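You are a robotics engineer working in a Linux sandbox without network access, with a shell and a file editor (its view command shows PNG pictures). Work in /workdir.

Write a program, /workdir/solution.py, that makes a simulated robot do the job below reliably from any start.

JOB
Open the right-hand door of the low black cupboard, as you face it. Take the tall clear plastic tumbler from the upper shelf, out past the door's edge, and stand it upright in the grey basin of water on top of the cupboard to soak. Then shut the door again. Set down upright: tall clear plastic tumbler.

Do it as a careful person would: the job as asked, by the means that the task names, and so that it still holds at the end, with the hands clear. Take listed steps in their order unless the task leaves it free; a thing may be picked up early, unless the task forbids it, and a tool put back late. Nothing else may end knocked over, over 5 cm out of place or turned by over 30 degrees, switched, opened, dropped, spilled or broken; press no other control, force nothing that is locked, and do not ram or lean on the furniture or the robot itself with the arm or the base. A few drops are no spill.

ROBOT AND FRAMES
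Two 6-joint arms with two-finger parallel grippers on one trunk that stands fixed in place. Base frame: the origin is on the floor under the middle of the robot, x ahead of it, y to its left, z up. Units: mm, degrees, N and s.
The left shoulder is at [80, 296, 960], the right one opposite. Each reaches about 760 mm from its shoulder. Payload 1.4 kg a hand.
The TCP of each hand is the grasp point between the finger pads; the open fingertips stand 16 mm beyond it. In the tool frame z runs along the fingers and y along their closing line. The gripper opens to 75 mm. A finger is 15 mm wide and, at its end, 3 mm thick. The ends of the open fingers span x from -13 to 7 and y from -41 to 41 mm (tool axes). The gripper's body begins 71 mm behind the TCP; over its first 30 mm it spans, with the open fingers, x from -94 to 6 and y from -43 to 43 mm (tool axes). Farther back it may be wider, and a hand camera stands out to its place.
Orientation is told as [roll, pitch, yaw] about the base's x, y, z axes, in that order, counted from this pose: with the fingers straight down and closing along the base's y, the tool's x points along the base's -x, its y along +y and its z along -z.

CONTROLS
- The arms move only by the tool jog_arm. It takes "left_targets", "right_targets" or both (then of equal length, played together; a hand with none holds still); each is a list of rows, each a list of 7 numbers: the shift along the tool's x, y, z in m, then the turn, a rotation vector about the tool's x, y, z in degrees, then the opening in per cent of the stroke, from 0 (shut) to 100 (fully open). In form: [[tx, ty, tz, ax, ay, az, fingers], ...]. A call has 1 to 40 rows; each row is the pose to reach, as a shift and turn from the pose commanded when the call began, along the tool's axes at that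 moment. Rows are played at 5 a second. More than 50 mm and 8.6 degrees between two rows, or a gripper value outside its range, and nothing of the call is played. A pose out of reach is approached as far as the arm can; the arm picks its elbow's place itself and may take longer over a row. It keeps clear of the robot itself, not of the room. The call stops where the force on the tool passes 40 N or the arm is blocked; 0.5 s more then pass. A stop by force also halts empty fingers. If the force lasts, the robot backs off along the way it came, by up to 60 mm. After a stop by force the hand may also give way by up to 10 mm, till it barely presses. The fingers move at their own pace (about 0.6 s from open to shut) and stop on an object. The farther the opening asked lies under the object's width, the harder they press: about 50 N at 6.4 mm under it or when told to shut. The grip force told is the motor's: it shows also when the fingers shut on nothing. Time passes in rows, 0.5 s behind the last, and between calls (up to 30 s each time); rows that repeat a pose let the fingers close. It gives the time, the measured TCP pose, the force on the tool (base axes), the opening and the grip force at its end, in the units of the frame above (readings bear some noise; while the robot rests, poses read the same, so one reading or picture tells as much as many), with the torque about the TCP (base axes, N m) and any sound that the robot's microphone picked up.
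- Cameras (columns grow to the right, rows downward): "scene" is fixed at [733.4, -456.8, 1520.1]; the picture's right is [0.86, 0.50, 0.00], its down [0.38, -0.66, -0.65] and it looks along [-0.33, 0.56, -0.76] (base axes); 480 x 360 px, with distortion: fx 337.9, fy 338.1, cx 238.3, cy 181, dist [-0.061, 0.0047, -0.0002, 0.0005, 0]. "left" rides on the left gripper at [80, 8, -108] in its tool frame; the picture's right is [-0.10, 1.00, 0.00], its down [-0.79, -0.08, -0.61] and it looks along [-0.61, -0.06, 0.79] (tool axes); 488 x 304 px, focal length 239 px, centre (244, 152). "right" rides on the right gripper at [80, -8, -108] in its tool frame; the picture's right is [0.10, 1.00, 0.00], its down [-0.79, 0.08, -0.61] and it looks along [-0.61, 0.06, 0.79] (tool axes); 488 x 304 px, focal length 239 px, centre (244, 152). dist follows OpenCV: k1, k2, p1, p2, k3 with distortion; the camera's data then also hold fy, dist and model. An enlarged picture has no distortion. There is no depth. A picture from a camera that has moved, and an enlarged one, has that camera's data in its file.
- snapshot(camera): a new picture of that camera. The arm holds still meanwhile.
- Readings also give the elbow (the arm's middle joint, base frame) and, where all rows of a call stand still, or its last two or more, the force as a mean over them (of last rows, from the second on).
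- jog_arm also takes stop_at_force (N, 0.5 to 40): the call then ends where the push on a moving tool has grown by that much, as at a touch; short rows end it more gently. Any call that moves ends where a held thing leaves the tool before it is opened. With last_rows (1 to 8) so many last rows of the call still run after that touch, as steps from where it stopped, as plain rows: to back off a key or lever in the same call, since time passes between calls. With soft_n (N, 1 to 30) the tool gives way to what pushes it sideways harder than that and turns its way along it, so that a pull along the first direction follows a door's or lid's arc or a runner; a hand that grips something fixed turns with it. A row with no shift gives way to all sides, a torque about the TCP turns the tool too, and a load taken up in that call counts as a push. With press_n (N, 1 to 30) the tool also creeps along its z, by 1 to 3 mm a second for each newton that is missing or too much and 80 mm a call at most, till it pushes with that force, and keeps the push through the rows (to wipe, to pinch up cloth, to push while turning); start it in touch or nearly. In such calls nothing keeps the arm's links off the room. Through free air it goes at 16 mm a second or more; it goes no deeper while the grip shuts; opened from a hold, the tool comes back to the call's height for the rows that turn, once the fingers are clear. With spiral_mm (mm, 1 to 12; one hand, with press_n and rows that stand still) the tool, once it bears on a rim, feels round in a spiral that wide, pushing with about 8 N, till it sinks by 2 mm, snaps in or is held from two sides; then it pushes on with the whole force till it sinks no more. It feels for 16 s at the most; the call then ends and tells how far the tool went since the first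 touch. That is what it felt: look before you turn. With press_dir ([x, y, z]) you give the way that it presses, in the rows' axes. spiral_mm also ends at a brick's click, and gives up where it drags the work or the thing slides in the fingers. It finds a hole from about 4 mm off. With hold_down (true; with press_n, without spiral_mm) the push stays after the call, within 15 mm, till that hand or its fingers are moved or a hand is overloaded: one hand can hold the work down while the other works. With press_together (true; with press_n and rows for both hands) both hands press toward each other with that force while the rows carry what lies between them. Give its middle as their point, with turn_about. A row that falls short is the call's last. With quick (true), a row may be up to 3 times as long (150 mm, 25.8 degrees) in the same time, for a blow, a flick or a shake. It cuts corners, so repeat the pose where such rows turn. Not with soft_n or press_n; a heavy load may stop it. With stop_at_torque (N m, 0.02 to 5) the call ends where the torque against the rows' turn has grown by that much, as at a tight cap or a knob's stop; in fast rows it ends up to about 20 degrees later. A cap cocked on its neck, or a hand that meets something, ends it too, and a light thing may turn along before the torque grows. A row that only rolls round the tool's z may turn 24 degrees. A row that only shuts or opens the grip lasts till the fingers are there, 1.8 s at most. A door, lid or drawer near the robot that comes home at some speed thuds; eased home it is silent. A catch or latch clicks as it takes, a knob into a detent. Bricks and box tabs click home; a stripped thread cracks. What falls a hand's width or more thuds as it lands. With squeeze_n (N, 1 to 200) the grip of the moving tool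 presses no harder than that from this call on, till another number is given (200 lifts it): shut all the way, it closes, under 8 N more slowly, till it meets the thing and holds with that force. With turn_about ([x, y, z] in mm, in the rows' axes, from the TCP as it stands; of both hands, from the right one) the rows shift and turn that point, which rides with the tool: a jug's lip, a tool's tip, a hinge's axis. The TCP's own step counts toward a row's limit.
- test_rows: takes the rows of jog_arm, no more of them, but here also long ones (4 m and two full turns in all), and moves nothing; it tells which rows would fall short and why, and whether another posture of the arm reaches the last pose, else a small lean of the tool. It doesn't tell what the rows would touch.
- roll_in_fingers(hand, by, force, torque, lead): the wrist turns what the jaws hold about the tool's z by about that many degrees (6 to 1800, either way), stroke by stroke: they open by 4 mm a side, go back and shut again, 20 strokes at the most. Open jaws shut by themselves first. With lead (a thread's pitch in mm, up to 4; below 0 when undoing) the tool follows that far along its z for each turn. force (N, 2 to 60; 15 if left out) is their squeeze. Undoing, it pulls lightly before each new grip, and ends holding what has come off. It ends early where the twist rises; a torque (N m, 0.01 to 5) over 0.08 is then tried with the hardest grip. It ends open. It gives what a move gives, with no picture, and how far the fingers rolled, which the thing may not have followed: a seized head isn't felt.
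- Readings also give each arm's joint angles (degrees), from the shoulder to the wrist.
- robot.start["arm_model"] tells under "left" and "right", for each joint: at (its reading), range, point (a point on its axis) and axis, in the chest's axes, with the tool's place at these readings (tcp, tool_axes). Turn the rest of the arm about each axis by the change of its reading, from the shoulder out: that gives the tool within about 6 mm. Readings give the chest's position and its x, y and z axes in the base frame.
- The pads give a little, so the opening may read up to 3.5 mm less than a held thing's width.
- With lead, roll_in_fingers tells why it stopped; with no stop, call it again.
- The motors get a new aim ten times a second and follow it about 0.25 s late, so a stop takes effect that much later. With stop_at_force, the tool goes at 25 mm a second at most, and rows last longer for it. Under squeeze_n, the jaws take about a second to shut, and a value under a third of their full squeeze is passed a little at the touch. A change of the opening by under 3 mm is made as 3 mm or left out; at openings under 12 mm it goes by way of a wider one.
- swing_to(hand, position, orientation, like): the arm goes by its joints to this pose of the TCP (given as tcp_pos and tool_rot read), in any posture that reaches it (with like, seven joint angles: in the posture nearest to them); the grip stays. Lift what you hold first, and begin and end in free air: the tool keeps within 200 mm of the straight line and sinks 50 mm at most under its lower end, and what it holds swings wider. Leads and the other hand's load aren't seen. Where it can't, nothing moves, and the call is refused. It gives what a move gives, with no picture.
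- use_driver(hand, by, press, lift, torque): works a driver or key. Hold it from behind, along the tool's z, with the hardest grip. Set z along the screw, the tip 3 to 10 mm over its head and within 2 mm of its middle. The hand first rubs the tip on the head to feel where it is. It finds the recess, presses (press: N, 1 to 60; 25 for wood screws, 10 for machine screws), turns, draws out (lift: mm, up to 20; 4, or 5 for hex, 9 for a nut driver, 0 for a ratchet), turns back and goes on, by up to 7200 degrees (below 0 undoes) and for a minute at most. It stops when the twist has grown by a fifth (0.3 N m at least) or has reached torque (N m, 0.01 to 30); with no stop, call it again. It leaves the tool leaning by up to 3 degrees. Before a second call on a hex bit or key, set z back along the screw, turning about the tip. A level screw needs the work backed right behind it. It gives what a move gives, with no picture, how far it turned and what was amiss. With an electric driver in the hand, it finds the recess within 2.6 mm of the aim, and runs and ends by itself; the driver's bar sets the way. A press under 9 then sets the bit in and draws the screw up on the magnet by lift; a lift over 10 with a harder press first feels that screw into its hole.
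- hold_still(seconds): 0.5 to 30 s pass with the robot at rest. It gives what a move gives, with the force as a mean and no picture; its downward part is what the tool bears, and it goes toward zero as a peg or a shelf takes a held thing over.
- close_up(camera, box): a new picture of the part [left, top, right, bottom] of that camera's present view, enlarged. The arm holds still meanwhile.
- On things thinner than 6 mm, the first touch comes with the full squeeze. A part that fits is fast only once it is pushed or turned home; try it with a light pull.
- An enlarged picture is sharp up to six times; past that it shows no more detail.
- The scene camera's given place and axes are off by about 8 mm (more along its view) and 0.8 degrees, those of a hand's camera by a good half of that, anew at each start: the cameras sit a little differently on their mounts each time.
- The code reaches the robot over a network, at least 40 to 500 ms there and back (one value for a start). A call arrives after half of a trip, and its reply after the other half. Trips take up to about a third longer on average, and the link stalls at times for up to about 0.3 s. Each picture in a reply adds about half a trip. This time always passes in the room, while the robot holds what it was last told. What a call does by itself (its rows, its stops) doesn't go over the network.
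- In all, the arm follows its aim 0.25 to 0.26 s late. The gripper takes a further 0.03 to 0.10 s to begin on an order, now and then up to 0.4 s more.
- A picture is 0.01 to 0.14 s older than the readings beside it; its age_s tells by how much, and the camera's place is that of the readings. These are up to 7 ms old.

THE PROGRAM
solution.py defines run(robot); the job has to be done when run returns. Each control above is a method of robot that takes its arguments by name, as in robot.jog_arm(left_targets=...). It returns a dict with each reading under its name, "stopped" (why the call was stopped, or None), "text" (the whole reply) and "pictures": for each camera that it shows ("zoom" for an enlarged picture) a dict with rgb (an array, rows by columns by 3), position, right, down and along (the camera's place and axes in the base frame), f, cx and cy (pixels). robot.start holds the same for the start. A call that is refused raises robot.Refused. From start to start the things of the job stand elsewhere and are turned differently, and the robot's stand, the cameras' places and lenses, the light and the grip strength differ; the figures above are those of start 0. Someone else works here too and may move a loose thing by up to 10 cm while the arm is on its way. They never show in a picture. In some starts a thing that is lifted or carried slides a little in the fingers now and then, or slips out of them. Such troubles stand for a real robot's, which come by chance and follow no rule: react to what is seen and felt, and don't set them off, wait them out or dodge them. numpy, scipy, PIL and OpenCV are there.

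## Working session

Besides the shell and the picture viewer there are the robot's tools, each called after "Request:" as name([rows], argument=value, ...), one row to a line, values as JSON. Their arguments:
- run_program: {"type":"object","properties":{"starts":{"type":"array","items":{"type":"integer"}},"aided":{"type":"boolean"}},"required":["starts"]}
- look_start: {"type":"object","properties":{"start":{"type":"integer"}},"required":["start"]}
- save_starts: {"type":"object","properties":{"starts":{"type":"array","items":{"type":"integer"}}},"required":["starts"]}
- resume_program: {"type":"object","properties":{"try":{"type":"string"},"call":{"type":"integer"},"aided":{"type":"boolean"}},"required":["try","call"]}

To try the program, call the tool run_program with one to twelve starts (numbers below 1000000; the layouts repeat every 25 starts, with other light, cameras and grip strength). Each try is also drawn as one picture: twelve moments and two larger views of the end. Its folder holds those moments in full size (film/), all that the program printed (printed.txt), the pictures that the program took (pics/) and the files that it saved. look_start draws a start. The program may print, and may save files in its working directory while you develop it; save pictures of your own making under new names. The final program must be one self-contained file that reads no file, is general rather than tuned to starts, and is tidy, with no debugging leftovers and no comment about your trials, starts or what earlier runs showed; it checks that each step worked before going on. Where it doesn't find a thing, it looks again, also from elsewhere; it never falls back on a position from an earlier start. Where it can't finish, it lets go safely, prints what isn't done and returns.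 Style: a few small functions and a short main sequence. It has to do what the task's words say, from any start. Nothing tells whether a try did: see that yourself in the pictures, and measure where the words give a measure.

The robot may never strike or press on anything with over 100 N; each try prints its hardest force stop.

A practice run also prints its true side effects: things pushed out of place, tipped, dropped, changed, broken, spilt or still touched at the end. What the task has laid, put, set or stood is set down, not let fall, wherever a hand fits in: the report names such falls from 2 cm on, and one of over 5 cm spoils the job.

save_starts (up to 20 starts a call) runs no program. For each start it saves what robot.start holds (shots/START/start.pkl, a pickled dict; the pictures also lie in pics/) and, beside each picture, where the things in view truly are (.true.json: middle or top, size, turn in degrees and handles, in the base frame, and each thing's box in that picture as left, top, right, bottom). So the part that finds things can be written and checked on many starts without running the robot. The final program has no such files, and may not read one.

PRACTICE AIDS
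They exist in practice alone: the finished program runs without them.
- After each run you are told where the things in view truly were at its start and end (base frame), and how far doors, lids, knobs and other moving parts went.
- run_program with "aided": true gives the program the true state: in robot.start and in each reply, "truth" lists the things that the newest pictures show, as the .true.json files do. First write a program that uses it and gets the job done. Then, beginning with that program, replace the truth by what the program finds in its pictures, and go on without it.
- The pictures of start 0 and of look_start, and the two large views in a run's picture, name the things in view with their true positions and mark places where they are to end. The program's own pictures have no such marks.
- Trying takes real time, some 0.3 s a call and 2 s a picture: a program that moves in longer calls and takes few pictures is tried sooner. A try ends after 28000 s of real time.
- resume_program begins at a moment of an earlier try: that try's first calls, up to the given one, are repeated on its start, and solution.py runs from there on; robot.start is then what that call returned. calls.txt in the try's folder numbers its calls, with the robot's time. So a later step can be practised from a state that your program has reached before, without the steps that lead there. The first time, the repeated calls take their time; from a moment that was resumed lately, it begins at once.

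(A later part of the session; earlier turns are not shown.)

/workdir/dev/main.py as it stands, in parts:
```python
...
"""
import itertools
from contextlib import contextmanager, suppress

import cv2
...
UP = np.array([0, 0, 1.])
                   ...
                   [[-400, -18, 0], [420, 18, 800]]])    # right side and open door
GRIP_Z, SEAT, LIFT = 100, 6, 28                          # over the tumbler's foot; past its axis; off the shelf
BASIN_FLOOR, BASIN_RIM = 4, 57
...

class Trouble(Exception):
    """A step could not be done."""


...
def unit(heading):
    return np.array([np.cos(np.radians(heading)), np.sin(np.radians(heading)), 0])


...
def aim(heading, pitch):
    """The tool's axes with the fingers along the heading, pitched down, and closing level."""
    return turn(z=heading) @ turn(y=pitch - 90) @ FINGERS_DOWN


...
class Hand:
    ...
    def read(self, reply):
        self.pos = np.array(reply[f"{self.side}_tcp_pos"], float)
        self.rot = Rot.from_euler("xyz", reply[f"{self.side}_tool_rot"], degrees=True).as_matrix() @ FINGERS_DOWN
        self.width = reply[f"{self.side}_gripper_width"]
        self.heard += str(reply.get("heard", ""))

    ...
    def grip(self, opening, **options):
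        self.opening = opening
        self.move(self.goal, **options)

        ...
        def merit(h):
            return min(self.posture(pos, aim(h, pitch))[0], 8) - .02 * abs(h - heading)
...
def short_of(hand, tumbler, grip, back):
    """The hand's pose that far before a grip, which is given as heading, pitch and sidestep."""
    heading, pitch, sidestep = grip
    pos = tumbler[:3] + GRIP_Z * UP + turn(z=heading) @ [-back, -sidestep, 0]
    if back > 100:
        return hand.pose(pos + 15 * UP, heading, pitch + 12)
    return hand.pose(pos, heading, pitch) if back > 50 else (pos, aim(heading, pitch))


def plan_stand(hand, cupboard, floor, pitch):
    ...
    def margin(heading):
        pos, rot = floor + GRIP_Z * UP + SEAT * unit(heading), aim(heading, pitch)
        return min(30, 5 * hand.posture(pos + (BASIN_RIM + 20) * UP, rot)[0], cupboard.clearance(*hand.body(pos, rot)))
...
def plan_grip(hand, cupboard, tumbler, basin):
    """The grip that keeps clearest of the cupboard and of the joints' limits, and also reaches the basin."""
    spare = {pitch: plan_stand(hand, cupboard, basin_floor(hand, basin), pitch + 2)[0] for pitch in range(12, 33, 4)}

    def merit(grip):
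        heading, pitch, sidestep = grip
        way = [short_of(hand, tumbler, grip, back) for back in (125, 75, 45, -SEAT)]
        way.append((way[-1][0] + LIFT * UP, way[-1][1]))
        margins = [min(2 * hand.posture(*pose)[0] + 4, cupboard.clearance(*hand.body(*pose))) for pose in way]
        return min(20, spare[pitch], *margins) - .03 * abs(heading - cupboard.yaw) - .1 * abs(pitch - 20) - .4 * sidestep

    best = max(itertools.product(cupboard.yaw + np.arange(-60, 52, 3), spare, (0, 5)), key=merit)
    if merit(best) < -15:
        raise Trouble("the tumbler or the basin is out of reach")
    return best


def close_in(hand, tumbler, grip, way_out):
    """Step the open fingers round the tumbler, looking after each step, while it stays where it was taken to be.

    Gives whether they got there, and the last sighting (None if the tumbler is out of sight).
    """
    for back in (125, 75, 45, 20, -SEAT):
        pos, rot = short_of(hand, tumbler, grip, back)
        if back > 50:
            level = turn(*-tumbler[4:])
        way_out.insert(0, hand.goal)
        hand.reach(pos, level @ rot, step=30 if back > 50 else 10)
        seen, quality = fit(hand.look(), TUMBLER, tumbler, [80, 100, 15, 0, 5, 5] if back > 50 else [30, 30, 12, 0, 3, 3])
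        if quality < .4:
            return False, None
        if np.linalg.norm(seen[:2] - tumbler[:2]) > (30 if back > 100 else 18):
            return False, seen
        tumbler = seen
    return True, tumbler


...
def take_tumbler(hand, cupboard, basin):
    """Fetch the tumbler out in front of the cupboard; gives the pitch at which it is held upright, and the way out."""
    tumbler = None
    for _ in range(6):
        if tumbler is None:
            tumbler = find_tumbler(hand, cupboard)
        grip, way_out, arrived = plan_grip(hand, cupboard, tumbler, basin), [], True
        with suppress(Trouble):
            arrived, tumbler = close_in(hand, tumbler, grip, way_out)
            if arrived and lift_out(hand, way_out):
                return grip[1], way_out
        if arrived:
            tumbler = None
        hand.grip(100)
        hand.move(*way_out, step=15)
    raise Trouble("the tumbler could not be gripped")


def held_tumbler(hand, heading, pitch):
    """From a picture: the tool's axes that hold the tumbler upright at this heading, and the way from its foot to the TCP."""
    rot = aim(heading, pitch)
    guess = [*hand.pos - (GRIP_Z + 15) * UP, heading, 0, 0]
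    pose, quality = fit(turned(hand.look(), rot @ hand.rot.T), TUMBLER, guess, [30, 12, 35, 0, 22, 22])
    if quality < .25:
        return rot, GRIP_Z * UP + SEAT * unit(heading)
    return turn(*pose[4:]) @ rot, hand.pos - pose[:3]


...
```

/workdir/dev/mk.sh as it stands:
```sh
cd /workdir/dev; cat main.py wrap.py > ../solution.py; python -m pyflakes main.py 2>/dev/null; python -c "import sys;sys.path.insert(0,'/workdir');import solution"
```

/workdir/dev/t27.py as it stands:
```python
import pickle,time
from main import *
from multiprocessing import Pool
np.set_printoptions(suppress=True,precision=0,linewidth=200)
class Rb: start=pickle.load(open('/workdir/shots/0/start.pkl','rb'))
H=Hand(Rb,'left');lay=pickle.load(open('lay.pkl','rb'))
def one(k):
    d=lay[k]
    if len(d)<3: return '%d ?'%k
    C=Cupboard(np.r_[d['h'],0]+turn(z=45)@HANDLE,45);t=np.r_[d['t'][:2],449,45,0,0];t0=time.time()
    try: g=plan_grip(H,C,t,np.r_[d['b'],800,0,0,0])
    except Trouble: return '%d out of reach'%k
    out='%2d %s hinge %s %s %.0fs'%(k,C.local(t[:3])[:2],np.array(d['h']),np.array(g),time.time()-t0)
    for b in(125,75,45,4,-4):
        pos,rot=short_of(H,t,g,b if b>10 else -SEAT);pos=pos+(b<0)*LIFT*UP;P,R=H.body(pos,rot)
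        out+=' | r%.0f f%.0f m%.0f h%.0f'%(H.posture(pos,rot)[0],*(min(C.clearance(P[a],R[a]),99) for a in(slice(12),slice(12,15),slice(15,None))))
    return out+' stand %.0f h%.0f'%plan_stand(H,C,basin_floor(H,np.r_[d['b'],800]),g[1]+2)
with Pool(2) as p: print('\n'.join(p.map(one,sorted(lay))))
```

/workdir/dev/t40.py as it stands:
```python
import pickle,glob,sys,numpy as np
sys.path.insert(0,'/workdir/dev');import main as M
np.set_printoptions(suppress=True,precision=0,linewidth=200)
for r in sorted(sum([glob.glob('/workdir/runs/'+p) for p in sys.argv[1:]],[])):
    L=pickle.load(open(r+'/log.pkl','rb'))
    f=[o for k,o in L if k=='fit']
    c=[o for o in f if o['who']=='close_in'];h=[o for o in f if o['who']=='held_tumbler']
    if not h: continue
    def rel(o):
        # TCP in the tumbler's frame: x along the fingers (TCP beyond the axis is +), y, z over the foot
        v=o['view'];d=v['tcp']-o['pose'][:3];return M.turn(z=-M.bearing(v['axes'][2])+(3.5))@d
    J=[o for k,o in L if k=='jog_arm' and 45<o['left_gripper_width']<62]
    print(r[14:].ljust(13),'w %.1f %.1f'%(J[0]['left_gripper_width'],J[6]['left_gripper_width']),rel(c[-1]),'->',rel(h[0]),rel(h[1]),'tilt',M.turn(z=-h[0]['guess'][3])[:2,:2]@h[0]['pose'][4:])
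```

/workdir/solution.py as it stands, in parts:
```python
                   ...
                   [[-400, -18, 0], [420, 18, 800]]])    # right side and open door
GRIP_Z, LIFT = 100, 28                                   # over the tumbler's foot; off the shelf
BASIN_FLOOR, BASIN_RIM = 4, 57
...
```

```bash
cd /workdir/dev; python - <<'E'
s=open('main.py').read()
def rep(a,b):
    global s
    assert s.count(a)==1,a
    s=s.replace(a,b)
rep("import itertools\n","import itertools\nfrom collections import namedtuple\n")
rep("GRIP_Z, SEAT, LIFT = 100, 6, 28                          # over the tumbler's foot; past its axis; off the shelf",
    "GRIP_Z, LIFT = 100, 28                                   # over the tumbler's foot; off the shelf")
rep("""

class Trouble(Exception):""","""
Grip = namedtuple("Grip", "heading pitch sidestep depth")   # the TCP lies that far to the right of and past the tumbler's axis


class Trouble(Exception):""")
rep('''    """The hand's pose that far before a grip, which is given as heading, pitch and sidestep."""
    heading, pitch, sidestep = grip
''','''    """The hand's pose that far before the tumbler's axis, on the way to this grip."""
    heading, pitch, sidestep, _ = grip
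''')
rep("pos, rot = floor + GRIP_Z * UP + SEAT * unit(heading), aim(heading, pitch)","pos, rot = floor + GRIP_Z * UP + 5 * unit(heading), aim(heading, pitch)")
rep("        return rot, GRIP_Z * UP + SEAT * unit(heading)\n","        return rot, GRIP_Z * UP\n")
rep('''    """The grip that keeps clearest of the cupboard and of the joints' limits, and also reaches the basin."""''',
    '''    """The grip that keeps clearest of the cupboard and of the joints' limits, sits deep and also reaches the basin."""''')
rep("""        heading, pitch, sidestep = grip
        way = [short_of(hand, tumbler, grip, back) for back in (125, 75, 45, -SEAT)]""","""        way = [short_of(hand, tumbler, grip, back) for back in (125, 75, 45, -grip.depth)]""")
rep("""        return min(20, spare[pitch], *margins) - .03 * abs(heading - cupboard.yaw) - .1 * abs(pitch - 20) - .4 * sidestep

    best = max(itertools.product(cupboard.yaw + np.arange(-60, 52, 3), spare, (0, 5)), key=merit)
    if merit(best) < -15:""","""        awkward = .03 * abs(grip.heading - cupboard.yaw) + .1 * abs(grip.pitch - 20) + .4 * grip.sidestep
        return min(20, spare[grip.pitch], *margins) - awkward + .25 * grip.depth

    choices = itertools.product(cupboard.yaw + np.arange(-60, 52, 3), spare, (0, 5), (-4, 1, 6))
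    best = max(map(Grip._make, choices), key=merit)
    if merit(best) < -16:""")
rep("for back in (125, 75, 45, 20, -SEAT):","for back in (125, 75, 45, 22, -grip.depth):")
rep("return grip[1], way_out","return grip.pitch, way_out")
open('main.py','w').write(s)
t=open('t27.py').read().replace("-SEAT","-g.depth");open('t27.py','w').write(t)
E
python t27.py | sed -E 's/hinge \[[^]]*\]//; s/ \|[^|]*\|[^|]*\|[^|]*\|/ |/'; sh mk.sh
```

```text
 0 [ 63. 276.]  [45 20  0  6] 15s | r25 f47 m61 h62 | r26 f50 m43 h62 stand 30 h36
 1 [ 62. 249.]  [45 20  0  6] 14s | r23 f62 m57 h88 | r29 f63 m40 h89 stand 30 h45
 2 [ 63. 301.]  [45 20  0  6] 14s | r18 f43 m59 h37 | r18 f44 m41 h37 stand 30 h45
 3 [ 63. 275.]  [45 20  0  6] 14s | r21 f55 m67 h63 | r26 f54 m48 h63 stand 30 h45
 4 [ 60. 228.]  [45 20  0  6] 14s | r19 f69 m63 h90 | r25 f66 m45 h92 stand 30 h36
 5 [ 64. 256.]  [45 20  0  6] 14s | r25 f49 m61 h82 | r29 f51 m43 h82 stand 30 h45
 6 [ 63. 286.]  [45 12  0  6] 14s | r16 f48 m85 h52 | r20 f50 m68 h52 stand 12 h18
 7 [ 62. 359.]  [75 20  5 -4] 14s | r18 f20 m93 h6 | r18 f19 m82 h6 stand 30 h45
 8 [111. 356.]  [69 12  0 -4] 13s | r16 f-0 m58 h16 | r16 f4 m30 h16 stand 23 h45
 9 [ 52. 277.]  [45 12  0  6] 14s | r16 f59 m95 h61 | r19 f62 m78 h61 stand 22 h18
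10 [ 64. 358.]  [75 20  5 -4] 14s | r18 f18 m94 h8 | r18 f18 m82 h8 stand 30 h42
11 [ 64. 267.]  [45 20  0  6] 14s | r14 f49 m53 h71 | r13 f54 m36 h71 stand 30 h45
12 [ 63. 262.]  [45 20  0  6] 14s | r24 f54 m65 h76 | r27 f54 m46 h76 stand 30 h39
13 [ 63. 308.]  [45 20  0  6] 14s | r24 f35 m65 h30 | r27 f36 m46 h30 stand 30 h45
14 [ 63. 366.]  [81 16  5 -4] 14s | r14 f21 m99 h6 | r14 f18 m88 h6 stand 30 h45
15 [105. 180.]  [42 16  0  6] 14s | r9 f38 m47 h45 | r17 f31 m23 h67 stand 30 h30
16 [ 84. 121.]  [39 20  0  6] 14s | r17 f52 m41 h44 | r23 f48 m22 h44 stand 30 h45
17 [ 62. 279.]  [45 16  0  6] 16s | r19 f64 m70 h59 | r25 f65 m52 h59 stand 25 h21
18 [ 63. 262.]  [45 20  0  6] 16s | r23 f60 m56 h76 | r28 f61 m39 h76 stand 30 h45
19 [ 95. 363.]  [72 12  0  6] 15s | r11 f7 m71 h6 | r11 f9 m55 h6 stand 23 h45
20 [ 63. 252.]  [33 20  0  6] 15s | r8 f34 m57 h76 | r15 f41 m41 h76 stand 30 h24
21 [ 63. 281.]  [45 20  0  6] 15s | r10 f37 m57 h57 | r10 f42 m39 h57 stand 30 h45
22 [ 55. 264.]  [45 20  0  6] 16s | r21 f62 m74 h74 | r25 f60 m56 h74 stand 30 h21
23 [ 64. 283.]  [45 20  0  6] 15s | r24 f46 m60 h55 | r24 f49 m42 h55 stand 30 h45
24 [ 76. 118.]  [36 20  0  6] 14s | r9 f63 m44 h43 | r17 f56 m30 h43 stand 30 h45
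```

```bash
cd /workdir/dev; python - <<'E'
s=open('main.py').read()
def rep(a,b):
    global s
    assert s.count(a)==1,a
    s=s.replace(a,b)
rep("""    choices = itertools.product(cupboard.yaw + np.arange(-60, 52, 3), spare, (0, 5), (-4, 1, 6))
    best = max(map(Grip._make, choices), key=merit)
    if merit(best) < -16:
        raise Trouble("the tumbler or the basin is out of reach")
    return best
""","""    shallow = itertools.product(cupboard.yaw + np.arange(-60, 52, 3), spare, (0, 5), [-4])
    best = max(map(Grip._make, shallow), key=merit)
    if merit(best) < -16:
        raise Trouble("the tumbler or the basin is out of reach")
    return max((best._replace(depth=depth) for depth in range(-4, 7, 2)), key=merit)
""")
rep("+ .25 * grip.depth","+ .5 * grip.depth")
open('main.py','w').write(s)
E
python t27.py | sed -E 's/hinge \[[^]]*\]//; s/ \|[^|]*\|[^|]*\|[^|]*\|/ |/' | awk '$1==6||$1==7||$1==8||$1==9||$1==10||$1==11||$1==14||$1==15||$1==16||$1==19||$1==20||$1==21||$1==24'; sh mk.sh
```

```text
 6 [ 63. 286.]  [45 12  0  6] 5s | r16 f48 m85 h52 | r20 f50 m68 h52 stand 12 h18
 7 [ 62. 359.]  [75 20  5  6] 5s | r18 f13 m85 h2 | r18 f13 m73 h2 stand 30 h45
 8 [111. 356.]  [69 12  0 -4] 5s | r16 f-0 m58 h16 | r16 f4 m30 h16 stand 23 h45
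 9 [ 52. 277.]  [45 12  0  6] 5s | r16 f59 m95 h61 | r19 f62 m78 h61 stand 22 h18
10 [ 64. 358.]  [75 20  5  6] 5s | r18 f12 m86 h3 | r18 f12 m73 h3 stand 30 h42
11 [ 64. 267.]  [45 20  0  6] 5s | r14 f49 m53 h71 | r13 f54 m36 h71 stand 30 h45
14 [ 63. 366.]  [81 16  5  6] 5s | r14 f16 m92 h2 | r14 f14 m79 h2 stand 30 h45
15 [105. 180.]  [45 20  0  0] 5s | r10 f32 m44 h59 | r17 f26 m20 h80 stand 30 h24
16 [ 84. 121.]  [39 20  0  6] 5s | r17 f52 m41 h44 | r23 f48 m22 h44 stand 30 h45
19 [ 95. 363.]  [72 12  5  0] 5s | r11 f10 m78 h11 | r11 f11 m61 h11 stand 23 h45
20 [ 63. 252.]  [33 20  0  6] 5s | r8 f34 m57 h76 | r15 f41 m41 h76 stand 30 h24
21 [ 63. 281.]  [45 20  0  6] 5s | r10 f37 m57 h57 | r10 f42 m39 h57 stand 30 h45
24 [ 76. 118.]  [36 20  0  6] 5s | r9 f63 m44 h43 | r17 f56 m30 h43 stand 30 h45
```

Request:
run_program(starts=[165,175,181,182,183,184,189,191,192,194,195,199])

```text
start 165: the program ran to its end; ended at 133 s after 83 calls; force stops 0; side effects: none; picture: runs/027_start165/film.png
truly, at the start (base frame, mm): right black cupboard door middle [534.0, 153.0, 441.0], turned to 0.0 degrees (shut 0.0, open 108.0); water basin top [737.0, 229.0, 804.0], turned -89.0 degrees; carton front flap middle [432.0, 431.0, 998.0], turned to -0.0 degrees (shut 0.0, open 200.0); carton right flap middle [502.0, 398.0, 994.0], turned to -0.0 degrees (shut 0.0, open 200.0); spares carton middle [467.0, 453.0, 896.0], turned -57.0 degrees; carton back flap middle [501.0, 475.0, 998.0], turned to -0.0 degrees (shut 0.0, open 200.0)
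truly, at the end (base frame, mm): right black cupboard door middle [534.0, 153.0, 441.0], turned to 0.0 degrees (shut 0.0, open 108.0); tall tumbler middle [708.0, 206.0, 874.0], turned -129.0 degrees; water basin top [736.0, 229.0, 804.0], turned -89.0 degrees; carton front flap middle [432.0, 431.0, 998.0], turned to -0.0 degrees (shut 0.0, open 200.0); carton right flap middle [502.0, 398.0, 994.0], turned to -0.0 degrees (shut 0.0, open 200.0); carton back flap middle [501.0, 475.0, 998.0], turned to -0.0 degrees (shut 0.0, open 200.0); spares carton middle [467.0, 453.0, 896.0], turned -57.0 degrees; left black cupboard door middle [252.0, 435.0, 441.0], turned to 0.0 degrees (shut 0.0, open 108.0); water basin middle [736.0, 229.0, 829.0], turned -89.0 degrees
truly, parts that move: right black cupboard door turns from 0 (shut) to 108 (open) degrees: 0 at the start, 0 to 87.8 on the way, 0 at the end; carton front flap turns from 0 (shut) to 200 (open) degrees: -0 at the start, -0 to -0 on the way, -0 at the end; carton right flap turns from 0 (shut) to 200 (open) degrees: -0 at the start, -0 to -0 on the way, -0 at the end; carton back flap turns from 0 (shut) to 200 (open) degrees: -0 at the start, -0 to -0 on the way, -0 at the end; left black cupboard door turns from 0 (shut) to 108 (open) degrees: 0 at the start, 0 to 0 on the way, 0 at the end

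start 175: the program ran to its end; ended at 122 s after 85 calls; force stops 0; side effects: none; picture: runs/027_start175/film.png
truly, at the start (base frame, mm): right black cupboard door middle [499.0, 189.0, 441.0], turned to 0.0 degrees (shut 0.0, open 108.0); carton front flap middle [397.0, 466.0, 998.0], turned to -0.0 degrees (shut 0.0, open 200.0); carton right flap middle [467.0, 434.0, 994.0], turned to -0.0 degrees (shut 0.0, open 200.0); spares carton middle [431.0, 488.0, 896.0], turned -57.0 degrees; carton back flap middle [465.0, 510.0, 998.0], turned to -0.0 degrees (shut 0.0, open 200.0)
truly, at the end (base frame, mm): right black cupboard door middle [498.0, 189.0, 441.0], turned to 0.0 degrees (shut 0.0, open 108.0); tall tumbler middle [738.0, 303.0, 874.0], turned -71.0 degrees; water basin top [731.0, 311.0, 804.0], turned 156.0 degrees; carton front flap middle [397.0, 466.0, 998.0], turned to -0.0 degrees (shut 0.0, open 200.0); carton right flap middle [467.0, 434.0, 994.0], turned to -0.0 degrees (shut 0.0, open 200.0); carton back flap middle [465.0, 510.0, 998.0], turned to -0.0 degrees (shut 0.0, open 200.0); spares carton middle [431.0, 488.0, 896.0], turned -57.0 degrees; left black cupboard door middle [217.0, 470.0, 441.0], turned to 0.0 degrees (shut 0.0, open 108.0)
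truly, parts that move: right black cupboard door turns from 0 (shut) to 108 (open) degrees: 0 at the start, 0 to 88.4 on the way, 0 at the end; carton front flap turns from 0 (shut) to 200 (open) degrees: -0 at the start, -0 to -0 on the way, -0 at the end; carton right flap turns from 0 (shut) to 200 (open) degrees: -0 at the start, -0 to -0 on the way, -0 at the end; carton back flap turns from 0 (shut) to 200 (open) degrees: -0 at the start, -0 to -0 on the way, -0 at the end; left black cupboard door turns from 0 (shut) to 108 (open) degrees: 0 at the start, 0 to 0 on the way, 0 at the end

start 181: the program ran to its end; ended at 124 s after 84 calls; force stops 0; side effects: none; picture: runs/027_start181/film.png
truly, at the start (base frame, mm): right black cupboard door middle [569.0, 118.0, 441.0], turned to 0.0 degrees (shut 0.0, open 108.0); water basin top [787.0, 245.0, 804.0], turned 28.0 degrees; carton front flap middle [468.0, 395.0, 998.0], turned to -0.0 degrees (shut 0.0, open 200.0); carton right flap middle [537.0, 363.0, 994.0], turned to -0.0 degrees (shut 0.0, open 200.0); spares carton middle [502.0, 417.0, 896.0], turned -57.0 degrees; carton back flap middle [536.0, 439.0, 998.0], turned to -0.0 degrees (shut 0.0, open 200.0)
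truly, at the end (base frame, mm): right black cupboard door middle [569.0, 118.0, 441.0], turned to 0.0 degrees (shut 0.0, open 108.0); tall tumbler middle [797.0, 232.0, 874.0], turned -84.0 degrees; water basin top [787.0, 245.0, 804.0], turned 28.0 degrees; carton front flap middle [468.0, 395.0, 998.0], turned to -0.0 degrees (shut 0.0, open 200.0); carton right flap middle [537.0, 363.0, 994.0], turned to -0.0 degrees (shut 0.0, open 200.0); carton back flap middle [536.0, 439.0, 998.0], turned to -0.0 degrees (shut 0.0, open 200.0); spares carton middle [502.0, 417.0, 896.0], turned -57.0 degrees; left black cupboard door middle [287.0, 400.0, 441.0], turned to 0.0 degrees (shut 0.0, open 108.0)
truly, parts that move: right black cupboard door turns from 0 (shut) to 108 (open) degrees: 0 at the start, 0 to 89 on the way, 0 at the end; carton front flap turns from 0 (shut) to 200 (open) degrees: -0 at the start, -0 to -0 on the way, -0 at the end; carton right flap turns from 0 (shut) to 200 (open) degrees: -0 at the start, -0 to -0 on the way, -0 at the end; carton back flap turns from 0 (shut) to 200 (open) degrees: -0 at the start, -0 to -0 on the way, -0 at the end; left black cupboard door turns from 0 (shut) to 108 (open) degrees: 0 at the start, 0 to 0 on the way, 0 at the end

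start 182: the program ran to its end; ended at 136 s after 82 calls; force stops 0; side effects: none; picture: runs/027_start182/film.png
truly, at the start (base frame, mm): right black cupboard door middle [499.0, 188.0, 441.0], turned to 0.0 degrees (shut 0.0, open 108.0); water basin top [628.0, 238.0, 804.0], turned -126.0 degrees; carton front flap middle [397.0, 466.0, 998.0], turned to -0.0 degrees (shut 0.0, open 200.0); carton right flap middle [467.0, 433.0, 994.0], turned to -0.0 degrees (shut 0.0, open 200.0); spares carton middle [431.0, 488.0, 896.0], turned -57.0 degrees; carton back flap middle [465.0, 510.0, 998.0], turned to -0.0 degrees (shut 0.0, open 200.0); water basin middle [628.0, 238.0, 829.0], turned -126.0 degrees
truly, at the end (base frame, mm): right black cupboard door middle [499.0, 188.0, 441.0], turned to 0.0 degrees (shut 0.0, open 108.0); tall tumbler middle [623.0, 238.0, 874.0], turned -81.0 degrees; water basin top [628.0, 238.0, 804.0], turned -126.0 degrees; carton front flap middle [397.0, 466.0, 998.0], turned to -0.0 degrees (shut 0.0, open 200.0); carton right flap middle [467.0, 433.0, 994.0], turned to -0.0 degrees (shut 0.0, open 200.0); carton back flap middle [465.0, 510.0, 998.0], turned to -0.0 degrees (shut 0.0, open 200.0); spares carton middle [431.0, 488.0, 896.0], turned -57.0 degrees; water basin middle [628.0, 238.0, 829.0], turned -126.0 degrees; left black cupboard door middle [217.0, 470.0, 441.0], turned to 0.0 degrees (shut 0.0, open 108.0)
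truly, parts that move: right black cupboard door turns from 0 (shut) to 108 (open) degrees: 0 at the start, 0 to 89.1 on the way, 0 at the end; carton front flap turns from 0 (shut) to 200 (open) degrees: -0 at the start, -0 to -0 on the way, -0 at the end; carton right flap turns from 0 (shut) to 200 (open) degrees: -0 at the start, -0 to -0 on the way, -0 at the end; carton back flap turns from 0 (shut) to 200 (open) degrees: -0 at the start, -0 to -0 on the way, -0 at the end; left black cupboard door turns from 0 (shut) to 108 (open) degrees: 0 at the start, 0 to 0 on the way, 0 at the end

start 183: the program ran to its end; ended at 124 s after 85 calls; force stops 0; side effects: none; picture: runs/027_start183/film.png
truly, at the start (base frame, mm): right black cupboard door middle [463.0, 224.0, 441.0], turned to 0.0 degrees (shut 0.0, open 108.0); water basin top [584.0, 351.0, 804.0], turned 68.0 degrees; carton right flap middle [431.0, 469.0, 994.0], turned to -0.0 degrees (shut 0.0, open 200.0); carton front flap middle [362.0, 501.0, 998.0], turned to -0.0 degrees (shut 0.0, open 200.0); carton back flap middle [430.0, 546.0, 998.0], turned to -0.0 degrees (shut 0.0, open 200.0); spares carton middle [396.0, 523.0, 896.0], turned -57.0 degrees; water basin middle [584.0, 351.0, 829.0], turned 68.0 degrees
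truly, at the end (base frame, mm): right black cupboard door middle [463.0, 224.0, 441.0], turned to -0.0 degrees (shut 0.0, open 108.0); tall tumbler middle [582.0, 348.0, 874.0], turned 91.0 degrees; water basin top [584.0, 351.0, 804.0], turned 68.0 degrees; carton right flap middle [431.0, 469.0, 994.0], turned to -0.0 degrees (shut 0.0, open 200.0); carton front flap middle [362.0, 501.0, 998.0], turned to -0.0 degrees (shut 0.0, open 200.0); carton back flap middle [430.0, 546.0, 998.0], turned to -0.0 degrees (shut 0.0, open 200.0); spares carton middle [396.0, 523.0, 896.0], turned -57.0 degrees; water basin middle [584.0, 351.0, 829.0], turned 68.0 degrees; left black cupboard door middle [181.0, 506.0, 441.0], turned to 0.0 degrees (shut 0.0, open 108.0)
truly, parts that move: right black cupboard door turns from 0 (shut) to 108 (open) degrees: 0 at the start, 0 to 89.9 on the way, -0 at the end; carton right flap turns from 0 (shut) to 200 (open) degrees: -0 at the start, -0 to -0 on the way, -0 at the end; carton front flap turns from 0 (shut) to 200 (open) degrees: -0 at the start, -0 to -0 on the way, -0 at the end; carton back flap turns from 0 (shut) to 200 (open) degrees: -0 at the start, -0 to -0 on the way, -0 at the end; left black cupboard door turns from 0 (shut) to 108 (open) degrees: 0 at the start, 0 to 0 on the way, 0 at the end

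start 184: the program ran to its end; ended at 137 s after 86 calls; force stops 0; side effects: none; picture: runs/027_start184/film.png
truly, at the start (base frame, mm): right black cupboard door middle [569.0, 118.0, 441.0], turned to 0.0 degrees (shut 0.0, open 108.0); water basin top [780.0, 234.0, 804.0], turned 21.0 degrees; carton front flap middle [468.0, 395.0, 998.0], turned to -0.0 degrees (shut 0.0, open 200.0); carton right flap middle [537.0, 363.0, 994.0], turned to -0.0 degrees (shut 0.0, open 200.0); spares carton middle [502.0, 417.0, 896.0], turned -57.0 degrees; carton back flap middle [536.0, 439.0, 998.0], turned to -0.0 degrees (shut 0.0, open 200.0)
truly, at the end (base frame, mm): right black cupboard door middle [569.0, 118.0, 441.0], turned to 0.0 degrees (shut 0.0, open 108.0); tall tumbler middle [769.0, 235.0, 874.0], turned -68.0 degrees; water basin top [780.0, 234.0, 804.0], turned 21.0 degrees; carton front flap middle [468.0, 395.0, 998.0], turned to -0.0 degrees (shut 0.0, open 200.0); carton right flap middle [537.0, 363.0, 994.0], turned to -0.0 degrees (shut 0.0, open 200.0); carton back flap middle [536.0, 439.0, 998.0], turned to -0.0 degrees (shut 0.0, open 200.0); spares carton middle [502.0, 417.0, 896.0], turned -57.0 degrees; left black cupboard door middle [287.0, 400.0, 441.0], turned to 0.0 degrees (shut 0.0, open 108.0)
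truly, parts that move: right black cupboard door turns from 0 (shut) to 108 (open) degrees: 0 at the start, 0 to 88.6 on the way, 0 at the end; carton front flap turns from 0 (shut) to 200 (open) degrees: -0 at the start, -0 to -0 on the way, -0 at the end; carton right flap turns from 0 (shut) to 200 (open) degrees: -0 at the start, -0 to -0 on the way, -0 at the end; carton back flap turns from 0 (shut) to 200 (open) degrees: -0 at the start, -0 to -0 on the way, -0 at the end; left black cupboard door turns from 0 (shut) to 108 (open) degrees: 0 at the start, 0 to 0 on the way, 0 at the end

start 189: the program ran to its end; ended at 124 s after 85 calls; force stops 0; side effects: none; picture: runs/027_start189/film.png
truly, at the start (base frame, mm): right black cupboard door middle [534.0, 224.0, 441.0], turned to 0.0 degrees (shut 0.0, open 108.0); carton front flap middle [433.0, 501.0, 998.0], turned to -0.0 degrees (shut 0.0, open 200.0); carton right flap middle [502.0, 469.0, 994.0], turned to -0.0 degrees (shut 0.0, open 200.0); spares carton middle [467.0, 523.0, 896.0], turned -57.0 degrees; carton back flap middle [501.0, 545.0, 998.0], turned to -0.0 degrees (shut 0.0, open 200.0)
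truly, at the end (base frame, mm): right black cupboard door middle [534.0, 224.0, 441.0], turned to 0.0 degrees (shut 0.0, open 108.0); tall tumbler middle [720.0, 352.0, 874.0], turned -80.0 degrees; water basin top [727.0, 346.0, 804.0], turned -32.0 degrees; carton front flap middle [433.0, 501.0, 998.0], turned to -0.0 degrees (shut 0.0, open 200.0); carton right flap middle [502.0, 469.0, 994.0], turned to -0.0 degrees (shut 0.0, open 200.0); carton back flap middle [501.0, 545.0, 998.0], turned to -0.0 degrees (shut 0.0, open 200.0); spares carton middle [467.0, 523.0, 896.0], turned -57.0 degrees; left black cupboard door middle [252.0, 506.0, 441.0], turned to 0.0 degrees (shut 0.0, open 108.0); water basin middle [727.0, 346.0, 829.0], turned -32.0 degrees
truly, parts that move: right black cupboard door turns from 0 (shut) to 108 (open) degrees: 0 at the start, 0 to 88.5 on the way, 0 at the end; carton front flap turns from 0 (shut) to 200 (open) degrees: -0 at the start, -0 to -0 on the way, -0 at the end; carton right flap turns from 0 (shut) to 200 (open) degrees: -0 at the start, -0 to -0 on the way, -0 at the end; carton back flap turns from 0 (shut) to 200 (open) degrees: -0 at the start, -0 to -0 on the way, -0 at the end; left black cupboard door turns from 0 (shut) to 108 (open) degrees: 0 at the start, 0 to 0 on the way, 0 at the end

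start 191: the program ran to its end; ended at 139 s after 86 calls; force stops 0; side effects: none; picture: runs/027_start191/film.png
truly, at the start (base frame, mm): right black cupboard door middle [499.0, 259.0, 441.0], turned to 0.0 degrees (shut 0.0, open 108.0); water basin top [610.0, 298.0, 804.0], turned -4.0 degrees; carton right flap middle [467.0, 504.0, 994.0], turned to -0.0 degrees (shut 0.0, open 200.0); carton front flap middle [397.0, 537.0, 998.0], turned to -0.0 degrees (shut 0.0, open 200.0); water basin middle [610.0, 298.0, 829.0], turned -4.0 degrees; spares carton middle [431.0, 559.0, 896.0], turned -57.0 degrees; carton back flap middle [465.0, 581.0, 998.0], turned to -0.0 degrees (shut 0.0, open 200.0)
truly, at the end (base frame, mm): right black cupboard door middle [499.0, 259.0, 441.0], turned to 0.0 degrees (shut 0.0, open 108.0); tall tumbler middle [609.0, 303.0, 874.0], turned -35.0 degrees; water basin top [610.0, 298.0, 804.0], turned -4.0 degrees; carton right flap middle [467.0, 504.0, 994.0], turned to -0.0 degrees (shut 0.0, open 200.0); carton front flap middle [397.0, 537.0, 998.0], turned to -0.0 degrees (shut 0.0, open 200.0); water basin middle [610.0, 298.0, 829.0], turned -4.0 degrees; carton back flap middle [465.0, 581.0, 998.0], turned to -0.0 degrees (shut 0.0, open 200.0); spares carton middle [431.0, 559.0, 896.0], turned -57.0 degrees; left black cupboard door middle [217.0, 541.0, 441.0], turned to 0.0 degrees (shut 0.0, open 108.0)
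truly, parts that move: right black cupboard door turns from 0 (shut) to 108 (open) degrees: 0 at the start, 0 to 89.7 on the way, 0 at the end; carton right flap turns from 0 (shut) to 200 (open) degrees: -0 at the start, -0 to -0 on the way, -0 at the end; carton front flap turns from 0 (shut) to 200 (open) degrees: -0 at the start, -0 to -0 on the way, -0 at the end; carton back flap turns from 0 (shut) to 200 (open) degrees: -0 at the start, -0 to -0 on the way, -0 at the end; left black cupboard door turns from 0 (shut) to 108 (open) degrees: 0 at the start, 0 to 0 on the way, 0 at the end

start 192: the program ran to its end; ended at 149 s after 84 calls; force stops 0; side effects: none; picture: runs/027_start192/film.png
truly, at the start (base frame, mm): right black cupboard door middle [569.0, 189.0, 441.0], turned to 0.0 degrees (shut 0.0, open 108.0); water basin top [776.0, 337.0, 804.0], turned 91.0 degrees; carton front flap middle [468.0, 466.0, 998.0], turned to -0.0 degrees (shut 0.0, open 200.0); carton right flap middle [537.0, 434.0, 994.0], turned to -0.0 degrees (shut 0.0, open 200.0); spares carton middle [502.0, 488.0, 896.0], turned -57.0 degrees; carton back flap middle [536.0, 510.0, 998.0], turned to -0.0 degrees (shut 0.0, open 200.0)
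truly, at the end (base frame, mm): right black cupboard door middle [569.0, 189.0, 441.0], turned to 0.0 degrees (shut 0.0, open 108.0); tall tumbler middle [771.0, 336.0, 874.0], turned -76.0 degrees; water basin top [776.0, 337.0, 804.0], turned 91.0 degrees; carton front flap middle [468.0, 466.0, 998.0], turned to -0.0 degrees (shut 0.0, open 200.0); carton right flap middle [537.0, 434.0, 994.0], turned to -0.0 degrees (shut 0.0, open 200.0); carton back flap middle [536.0, 510.0, 998.0], turned to -0.0 degrees (shut 0.0, open 200.0); spares carton middle [502.0, 488.0, 896.0], turned -57.0 degrees; left black cupboard door middle [287.0, 470.0, 441.0], turned to 0.0 degrees (shut 0.0, open 108.0)
truly, parts that move: right black cupboard door turns from 0 (shut) to 108 (open) degrees: 0 at the start, 0 to 89.4 on the way, 0 at the end; carton front flap turns from 0 (shut) to 200 (open) degrees: -0 at the start, -0 to -0 on the way, -0 at the end; carton right flap turns from 0 (shut) to 200 (open) degrees: -0 at the start, -0 to -0 on the way, -0 at the end; carton back flap turns from 0 (shut) to 200 (open) degrees: -0 at the start, -0 to -0 on the way, -0 at the end; left black cupboard door turns from 0 (shut) to 108 (open) degrees: 0 at the start, 0 to 0 on the way, 0 at the end

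start 194: the program ran to its end; ended at 120 s after 84 calls; force stops 0; side effects: none; picture: runs/027_start194/film.png
truly, at the start (base frame, mm): right black cupboard door middle [499.0, 188.0, 441.0], turned to 0.0 degrees (shut 0.0, open 108.0); carton front flap middle [397.0, 466.0, 998.0], turned to -0.0 degrees (shut 0.0, open 200.0); carton right flap middle [467.0, 433.0, 994.0], turned to -0.0 degrees (shut 0.0, open 200.0); spares carton middle [431.0, 488.0, 896.0], turned -57.0 degrees; carton back flap middle [465.0, 510.0, 998.0], turned to -0.0 degrees (shut 0.0, open 200.0)
truly, at the end (base frame, mm): right black cupboard door middle [499.0, 188.0, 441.0], turned to 0.0 degrees (shut 0.0, open 108.0); tall tumbler middle [693.0, 360.0, 874.0], turned 92.0 degrees; water basin top [699.0, 352.0, 804.0], turned 12.0 degrees; carton front flap middle [397.0, 466.0, 998.0], turned to -0.0 degrees (shut 0.0, open 200.0); carton right flap middle [467.0, 433.0, 994.0], turned to -0.0 degrees (shut 0.0, open 200.0); carton back flap middle [465.0, 510.0, 998.0], turned to -0.0 degrees (shut 0.0, open 200.0); spares carton middle [431.0, 488.0, 896.0], turned -57.0 degrees; left black cupboard door middle [217.0, 470.0, 441.0], turned to 0.0 degrees (shut 0.0, open 108.0)
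truly, parts that move: right black cupboard door turns from 0 (shut) to 108 (open) degrees: 0 at the start, 0 to 89.7 on the way, 0 at the end; carton front flap turns from 0 (shut) to 200 (open) degrees: -0 at the start, -0 to -0 on the way, -0 at the end; carton right flap turns from 0 (shut) to 200 (open) degrees: -0 at the start, -0 to -0 on the way, -0 at the end; carton back flap turns from 0 (shut) to 200 (open) degrees: -0 at the start, -0 to -0 on the way, -0 at the end; left black cupboard door turns from 0 (shut) to 108 (open) degrees: 0 at the start, 0 to 0 on the way, 0 at the end

start 195: the program ran to its end; ended at 138 s after 86 calls; force stops 0; side effects: none; picture: runs/027_start195/film.png
truly, at the start (base frame, mm): right black cupboard door middle [640.0, 118.0, 441.0], turned to 0.0 degrees (shut 0.0, open 108.0); water basin top [744.0, 249.0, 804.0], turned 137.0 degrees; carton front flap middle [539.0, 395.0, 998.0], turned to -0.0 degrees (shut 0.0, open 200.0); carton right flap middle [608.0, 363.0, 994.0], turned to -0.0 degrees (shut 0.0, open 200.0); spares carton middle [573.0, 417.0, 896.0], turned -57.0 degrees; carton back flap middle [607.0, 439.0, 998.0], turned to -0.0 degrees (shut 0.0, open 200.0)
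truly, at the end (base frame, mm): right black cupboard door middle [640.0, 118.0, 441.0], turned to 0.0 degrees (shut 0.0, open 108.0); tall tumbler middle [736.0, 246.0, 874.0], turned -56.0 degrees; water basin top [744.0, 249.0, 804.0], turned 137.0 degrees; carton front flap middle [539.0, 395.0, 998.0], turned to -0.0 degrees (shut 0.0, open 200.0); carton right flap middle [608.0, 363.0, 994.0], turned to -0.0 degrees (shut 0.0, open 200.0); carton back flap middle [607.0, 439.0, 998.0], turned to -0.0 degrees (shut 0.0, open 200.0); spares carton middle [573.0, 417.0, 896.0], turned -57.0 degrees; water basin middle [744.0, 249.0, 829.0], turned 137.0 degrees; left black cupboard door middle [358.0, 400.0, 441.0], turned to 0.0 degrees (shut 0.0, open 108.0)
truly, parts that move: right black cupboard door turns from 0 (shut) to 108 (open) degrees: 0 at the start, 0 to 89.5 on the way, 0 at the end; carton front flap turns from 0 (shut) to 200 (open) degrees: -0 at the start, -0 to -0 on the way, -0 at the end; carton right flap turns from 0 (shut) to 200 (open) degrees: -0 at the start, -0 to -0 on the way, -0 at the end; carton back flap turns from 0 (shut) to 200 (open) degrees: -0 at the start, -0 to -0 on the way, -0 at the end; left black cupboard door turns from 0 (shut) to 108 (open) degrees: 0 at the start, 0 to 0 on the way, 0 at the end

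start 199: the program ran to its end; ended at 143 s after 87 calls; force stops 0; side effects: none; picture: runs/027_start199/film.png
truly, at the start (base frame, mm): right black cupboard door middle [534.0, 224.0, 441.0], turned to 0.0 degrees (shut 0.0, open 108.0); water basin top [646.0, 318.0, 804.0], turned 34.0 degrees; carton front flap middle [432.0, 501.0, 998.0], turned to -0.0 degrees (shut 0.0, open 200.0); carton right flap middle [502.0, 469.0, 994.0], turned to -0.0 degrees (shut 0.0, open 200.0); spares carton middle [466.0, 523.0, 896.0], turned -57.0 degrees; carton back flap middle [501.0, 546.0, 998.0], turned to -0.0 degrees (shut 0.0, open 200.0); water basin middle [646.0, 318.0, 829.0], turned 34.0 degrees
truly, at the end (base frame, mm): right black cupboard door middle [534.0, 224.0, 441.0], turned to 0.0 degrees (shut 0.0, open 108.0); tall tumbler middle [650.0, 313.0, 874.0], turned 69.0 degrees; water basin top [646.0, 318.0, 804.0], turned 34.0 degrees; carton front flap middle [432.0, 501.0, 998.0], turned to -0.0 degrees (shut 0.0, open 200.0); carton right flap middle [502.0, 469.0, 994.0], turned to -0.0 degrees (shut 0.0, open 200.0); carton back flap middle [501.0, 546.0, 998.0], turned to -0.0 degrees (shut 0.0, open 200.0); water basin middle [646.0, 318.0, 829.0], turned 34.0 degrees; spares carton middle [466.0, 523.0, 896.0], turned -57.0 degrees; left black cupboard door middle [252.0, 506.0, 441.0], turned to 0.0 degrees (shut 0.0, open 108.0)
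truly, parts that move: right black cupboard door turns from 0 (shut) to 108 (open) degrees: 0 at the start, 0 to 89.9 on the way, 0 at the end; carton front flap turns from 0 (shut) to 200 (open) degrees: -0 at the start, -0 to -0 on the way, -0 at the end; carton right flap turns from 0 (shut) to 200 (open) degrees: -0 at the start, -0 to -0 on the way, -0 at the end; carton back flap turns from 0 (shut) to 200 (open) degrees: -0 at the start, -0 to -0 on the way, -0 at the end; left black cupboard door turns from 0 (shut) to 108 (open) degrees: 0 at the start, 0 to 0 on the way, 0 at the end
```

```bash
cd /workdir; python dev/rep.py '027*' | grep -v 'shut calls' | cut -c1-200; python dev/t40.py '027*'; for r in runs/027_start*; do grep lift_out $r/notes.txt | awk -v r=$r '{gsub(/[\[\]]/," ");printf "%s ", $7} END{print r}'; done; sed -n '/lift_out/,/check_standing/p' runs/027_start165/notes.txt | sed 's/  */ /g' | cut -c1-140 | awk 'NR<15||NR>24'
```

```text
027_start165 find_cD:78 calibrF:79,88 grip_hD:72,62 find_bB:76,66 find_tF:51 close_T:60,68,69,68,60 held_tT:67,71 check_B:82 check_T:37
       plan [47.4 20. 0. -2. ] local [102. 168. 455.] hinge [664. 17. 0.] yaw 44.4
      width 56.0..56.2 stems [145, 145] tilts [[-4.0, 12.0], [-4.0, 12.0]]
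027_start175 find_cD:68 calibrF:80,88 grip_hD:62,58 find_bB:76,74 find_tF:56 close_T:66,71,73,75,64 held_tT:57,48 check_B:84 check_T:46
       plan [45. 20. 0. 6.] local [ 64. 258. 449.] hinge [624. 57. 0.] yaw 45.0
      width 53.5..55.0 stems [100, 99] tilts [[-1.0, 1.0], [-1.0, 1.0]]
027_start181 find_cD:70 calibrF:79,87 grip_hD:77,60 find_bB:71,73 find_tF:49 close_T:66,68,71,73,64 held_tT:51,48 check_B:75 check_T:47
       plan [45.4 12. 0. 6. ] local [ 60. 260. 448.] hinge [696. -10. 0.] yaw 45.4
      width 55.2..55.2 stems [99, 99] tilts [[-1.0, 0.0], [-0.0, 0.0]]
027_start182 find_cD:70 calibrF:83,87 grip_hD:74,64 find_bB:79,65 find_tF:57 close_T:50,78,76,73,64 held_tT:57,51 check_B:79 check_T:48
       plan [80.5 24. 5. 6. ] local [ 52. 367. 450.] hinge [639. 39. 0.] yaw 44.5
       39 lift_out t66 l [426. 344. 548.] hd 81 pt 25 err [-8. -0. -4.] 1 F [-5. 2. 4.] w 54.5 ['the left forearm leant on something, up to 5 N']
      width 54.3..54.5 stems [99, 100] tilts [[1.0, 0.0], [0.0, 1.0]]
027_start183 find_cD:70 calibrF:84,86 grip_hD:79,66 find_bB:78,77 find_tF:49 close_T:71,77,73,69,66 held_tT:59,45 check_B:79 check_T:49
       plan [69.4 12. 0. -4. ] local [102. 351. 455.] hinge [596. 95. 0.] yaw 45.4
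      width 55.6..55.9 stems [97, 101] tilts [[-1.0, 2.0], [-2.0, 4.0]]
027_start184 find_cD:80 calibrF:79,88 grip_hD:71,65 find_bB:71,76 find_tF:56 close_T:65,74,75,75,66 held_tT:57,46 check_B:74 check_T:44
       plan [44.5 12. 0. 6. ] local [ 55. 272. 450.] hinge [704. -22. 0.] yaw 44.5
      width 55.1..55.1 stems [102, 90] tilts [[-1.0, 0.0], [0.0, 3.0]]
027_start189 find_cD:69 calibrF:87,89 grip_hD:76,61 find_bB:77,77 find_tF:53 close_T:68,79,76,74,62 held_tT:56,47 check_B:81 check_T:43
       plan [78.4 12. 5. 6. ] local [ 84. 360. 454.] hinge [661. 86. 0.] yaw 45.4
      width 54.5..54.5 stems [103, 103] tilts [[-2.0, -0.0], [-2.0, -0.0]]
027_start191 find_cD:69 calibrF:86,88 grip_hD:75,64 find_bB:78,67 find_tF:36,52 close_T:63,71,71,72,58 held_tT:55,43 check_B:81 check_T:46
       plan [36.4 20. 0. 6. ] local [ 76. 106. 449.] hinge [625. 127. 0.] yaw 45.4
      width 53.8..55.2 stems [99, 99] tilts [[1.0, -2.0], [0.0, 2.0]]
027_start192 find_cD:73 calibrF:82,89 grip_hD:76,62 find_bB:75,75 find_tF:50 close_T:65,73,72,74,61 held_tT:58,48 check_B:80 check_T:47
       plan [44.8 16. 0. 6. ] local [ 62. 283. 446.] hinge [707. 44. 0.] yaw 44.8
      width 54.9..55.6 stems [111, 113] tilts [[-1.0, 2.0], [-0.0, 2.0]]
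027_start194 find_cD:78 calibrF:84,86 grip_hD:77,63 find_bB:76,76 find_tF:49 close_T:71,78,79,73,65 held_tT:58,48 check_B:78 check_T:47
       plan [74.7 12. 5. -4. ] local [ 87. 360. 453.] hinge [630. 51. 0.] yaw 44.7
       75 shut_door t103 r [ 406. -222. 669.] hd 88 pt 29 err [ -1. 1. -11.] 3 F [ 0. 0. -1.] w 17.8 ["right hand out of reach, approached as far as the arm can: row 1 (row 1: the arm can't take that 
      width 55.1..55.1 stems [97, 99] tilts [[-1.0, 2.0], [-1.0, 2.0]]
027_start195 find_cD:69 calibrF:80,88 grip_hD:71,65 find_bB:75,73 find_tF:49 close_T:59,70,73,74,60 held_tT:62,53 check_B:78 check_T:50
       plan [35.9 20. 0. 6. ] local [ 56. 248. 450.] hinge [776. -19. 0.] yaw 44.9
      width 53.8..54.5 stems [121, 121] tilts [[-2.0, 6.0], [-1.0, 6.0]]
027_start199 find_cD:80 calibrF:84,88 grip_hD:80,64 find_bB:76,74 find_tF:40,50 close_T:54,68,68,69,57 held_tT:57,52 check_B:83 check_T:48
       plan [36.2 20. 0. 6. ] local [ 64. 111. 448.] hinge [667. 87. 0.] yaw 45.2
      width 54.3..54.3 stems [99, 99] tilts [[-2.0, 2.0], [-1.0, 2.0]]
027_start165  w 56.2 56.0 [ -1.  -0. 103.] -> [-23.   3. 145.] [-24.  -3. 145.] tilt [ 1. 12.]
027_start175  w 55.0 54.1 [  7.   2. 101.] -> [ 11.   1. 100.] [10.  0. 99.] tilt [-1.  1.]
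027_start181  w 55.2 55.2 [  7.   0. 101.] -> [ 7. -1. 99.] [ 8. -2. 99.] tilt [-1.  0.]
027_start182  w 54.5 54.5 [ 6. -5. 99.] -> [ 5.  0. 99.] [  6.   1. 100.] tilt [ 0. -0.]
027_start183  w 55.6 55.6 [ -4.   0. 101.] -> [-8. -1. 97.] [ -3.   0. 101.] tilt [1. 2.]
027_start184  w 55.1 55.1 [  6.   1. 101.] -> [  6.   1. 102.] [ 6.  2. 90.] tilt [-1.  0.]
027_start189  w 54.5 54.5 [  8.  -7. 102.] -> [  9.   1. 103.] [  9.   1. 103.] tilt [-1.  1.]
027_start191  w 55.2 54.5 [  7.   1. 102.] -> [ 8. -3. 99.] [10.  0. 99.] tilt [-1. -2.]
027_start192  w 55.4 55.4 [  6.  -1. 100.] -> [  8.  -0. 111.] [ 11.   1. 113.] tilt [-0.  3.]
027_start194  w 55.1 55.1 [-1. -2. 99.] -> [-3. -1. 97.] [-1.  0. 99.] tilt [0. 2.]
027_start195  w 54.1 53.8 [  9.  -1. 104.] -> [ 14.   1. 121.] [ 15.   1. 121.] tilt [0. 6.]
027_start199  w 54.3 54.3 [  7.  -1. 102.] -> [ 5. -1. 99.] [ 7. -0. 99.] tilt [-0.  2.]
550. 561. 579. 580. runs/027_start165
544. 563. 572. 573. runs/027_start175
551. 567. 578. 579. runs/027_start181
548. 574. 575. 576. runs/027_start182
546. 566. 574. 575. runs/027_start183
543. 558. 570. 572. runs/027_start184
555. 581. 582. 584. runs/027_start189
560. 572. 588. 592. runs/027_start191
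544. 562. 571. 572. runs/027_start192
550. 575. 578. 579. runs/027_start194
552. 559. 581. 585. runs/027_start195
551. 558. 580. 585. runs/027_start199
 39 lift_out t64 l [614. 205. 550.] hd 47 pt 22 err [ 3. -3. 5.] 1 F [-1. 0. 2.] w 56.2 
 40 lift_out t65 l [601. 210. 561.] hd 48 pt 23 err [ -9. 3. -12.] 2 F [ 9. -4. -10.] w 56.2 
 41 lift_out t66 l [603. 210. 579.] hd 47 pt 23 err [ -8. 2. -12.] 2 F [ 6. -2. -7.] w 56.2 
 42 lift_out t70 l [526. 126. 580.] hd 48 pt 38 err [ -9. 7. -11.] 2 F [-3. 4. 1.] w 56.0 
 43 stand_in_basin t75 l [410. 92. 990.] hd 42 pt 21 err [ -0. 1. -10.] 1 F [-1. -1. -3.] w 56.0 
 44 find_basin t78 l [478. 118. 978.] hd -5 pt 50 err [-3. -0. -2.] 0 F [-5. 1. -4.] w 56.0 
 fit find_basin ['BASIN'] q 0.66 [739.5 221.3 803.8 44.4 2.6 0. ] -guess [ 101. -121. 4.]
 fit held_tumbler ['TUMBLER'] q 0.67 [501. 121.9 832.9 23.4 -4.3 11.7] -guess [ 23. 4. -30.]
 47 stand_in_basin t83 l [ 597. 116. 1050.] hd 23 pt 21 err [-3. 2. -4.] 1 F [-9. 7. -4.] w 56.0 
 48 stand_in_basin t84 l [ 660. 222. 1050.] hd 22 pt 33 err [-2. -0. 0.] 0 F [-11. 3. -6.] w 56.0 
 fit held_tumbler ['TUMBLER'] q 0.71 [682. 231.6 904.8 23.4 -4.4 12. ] -guess [ 22. 10. -30.]
 50 lower_until_it t86 l [ 669. 217. 1030.] hd 22 pt 34 err [-2. -1. 1.] 1 F [-11. 3. -5.] w 56.0 
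 51 lower_until_it t87 l [ 671. 218. 1029.] hd 22 pt 34 err [-3. 0. 4.] 0 F [-3. 0. 1.] w 56.0 
 52 lower_until_it t88 l [ 674. 218. 1018.] hd 23 pt 35 err [-4. 0. -1.] 1 F [-9. 2. -4.] w 56.0 
 63 lower_until_it t98 l [699. 214. 971.] hd 22 pt 34 err [-2. -0. 6.] 0 F [-7. 2. -2.] w 56.0 
 64 lower_until_it t99 l [702. 214. 964.] hd 23 pt 34 err [-2. -0. 4.] 0 F [-13. 3. -3.] w 56.0 
 65 lower_until_it t100 l [705. 213. 959.] hd 22 pt 34 err [-0. -1. 5.] 0 F [ 3. -1. 1.] w 56.0 
 66 lower_until_it t101 l [706. 213. 955.] hd 23 pt 34 err [-2. 0. 5.] 0 F [-6. 2. -2.] w 56.2 
 67 lower_until_it t102 l [708. 213. 954.] hd 22 pt 33 err [-1. -0. 10.] 1 F [-12. 3. -1.] w 56.2 
 68 lower_until_it t103 l [713. 212. 955.] hd 22 pt 32 err [ 3. -1. 15.] 2 F [ 2. -1. 4.] w 56.2 
 69 lower_until_it t104 l [710. 213. 956.] hd 23 pt 33 err [0. 0. 6.] 1 F [ 3. -1. 1.] w 56.2 
 70 stand_in_basin t105 l [709. 212. 950.] hd 22 pt 34 err [-0. -1. 0.] 0 F [-12. 3. -2.] w 75.0 
 71 stand_in_basin t108 l [ 653. 188. 1009.] hd 22 pt 34 err [ 3. 0. -6.] 0 F [ 6. -0. 0.] w 75.0 
 72 stand_in_basin t109 l [ 601. 112. 1047.] hd 23 pt 21 err [ 1. -2. -7.] 1 F [ 6. -2. -1.] w 75.0 
 73 check_standing t111 l [ 544. 131. 1044.] hd 18 pt 49 err [ 0. -2. 5.] 1 F [ 6. -4. 3.] w 75.0 
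```

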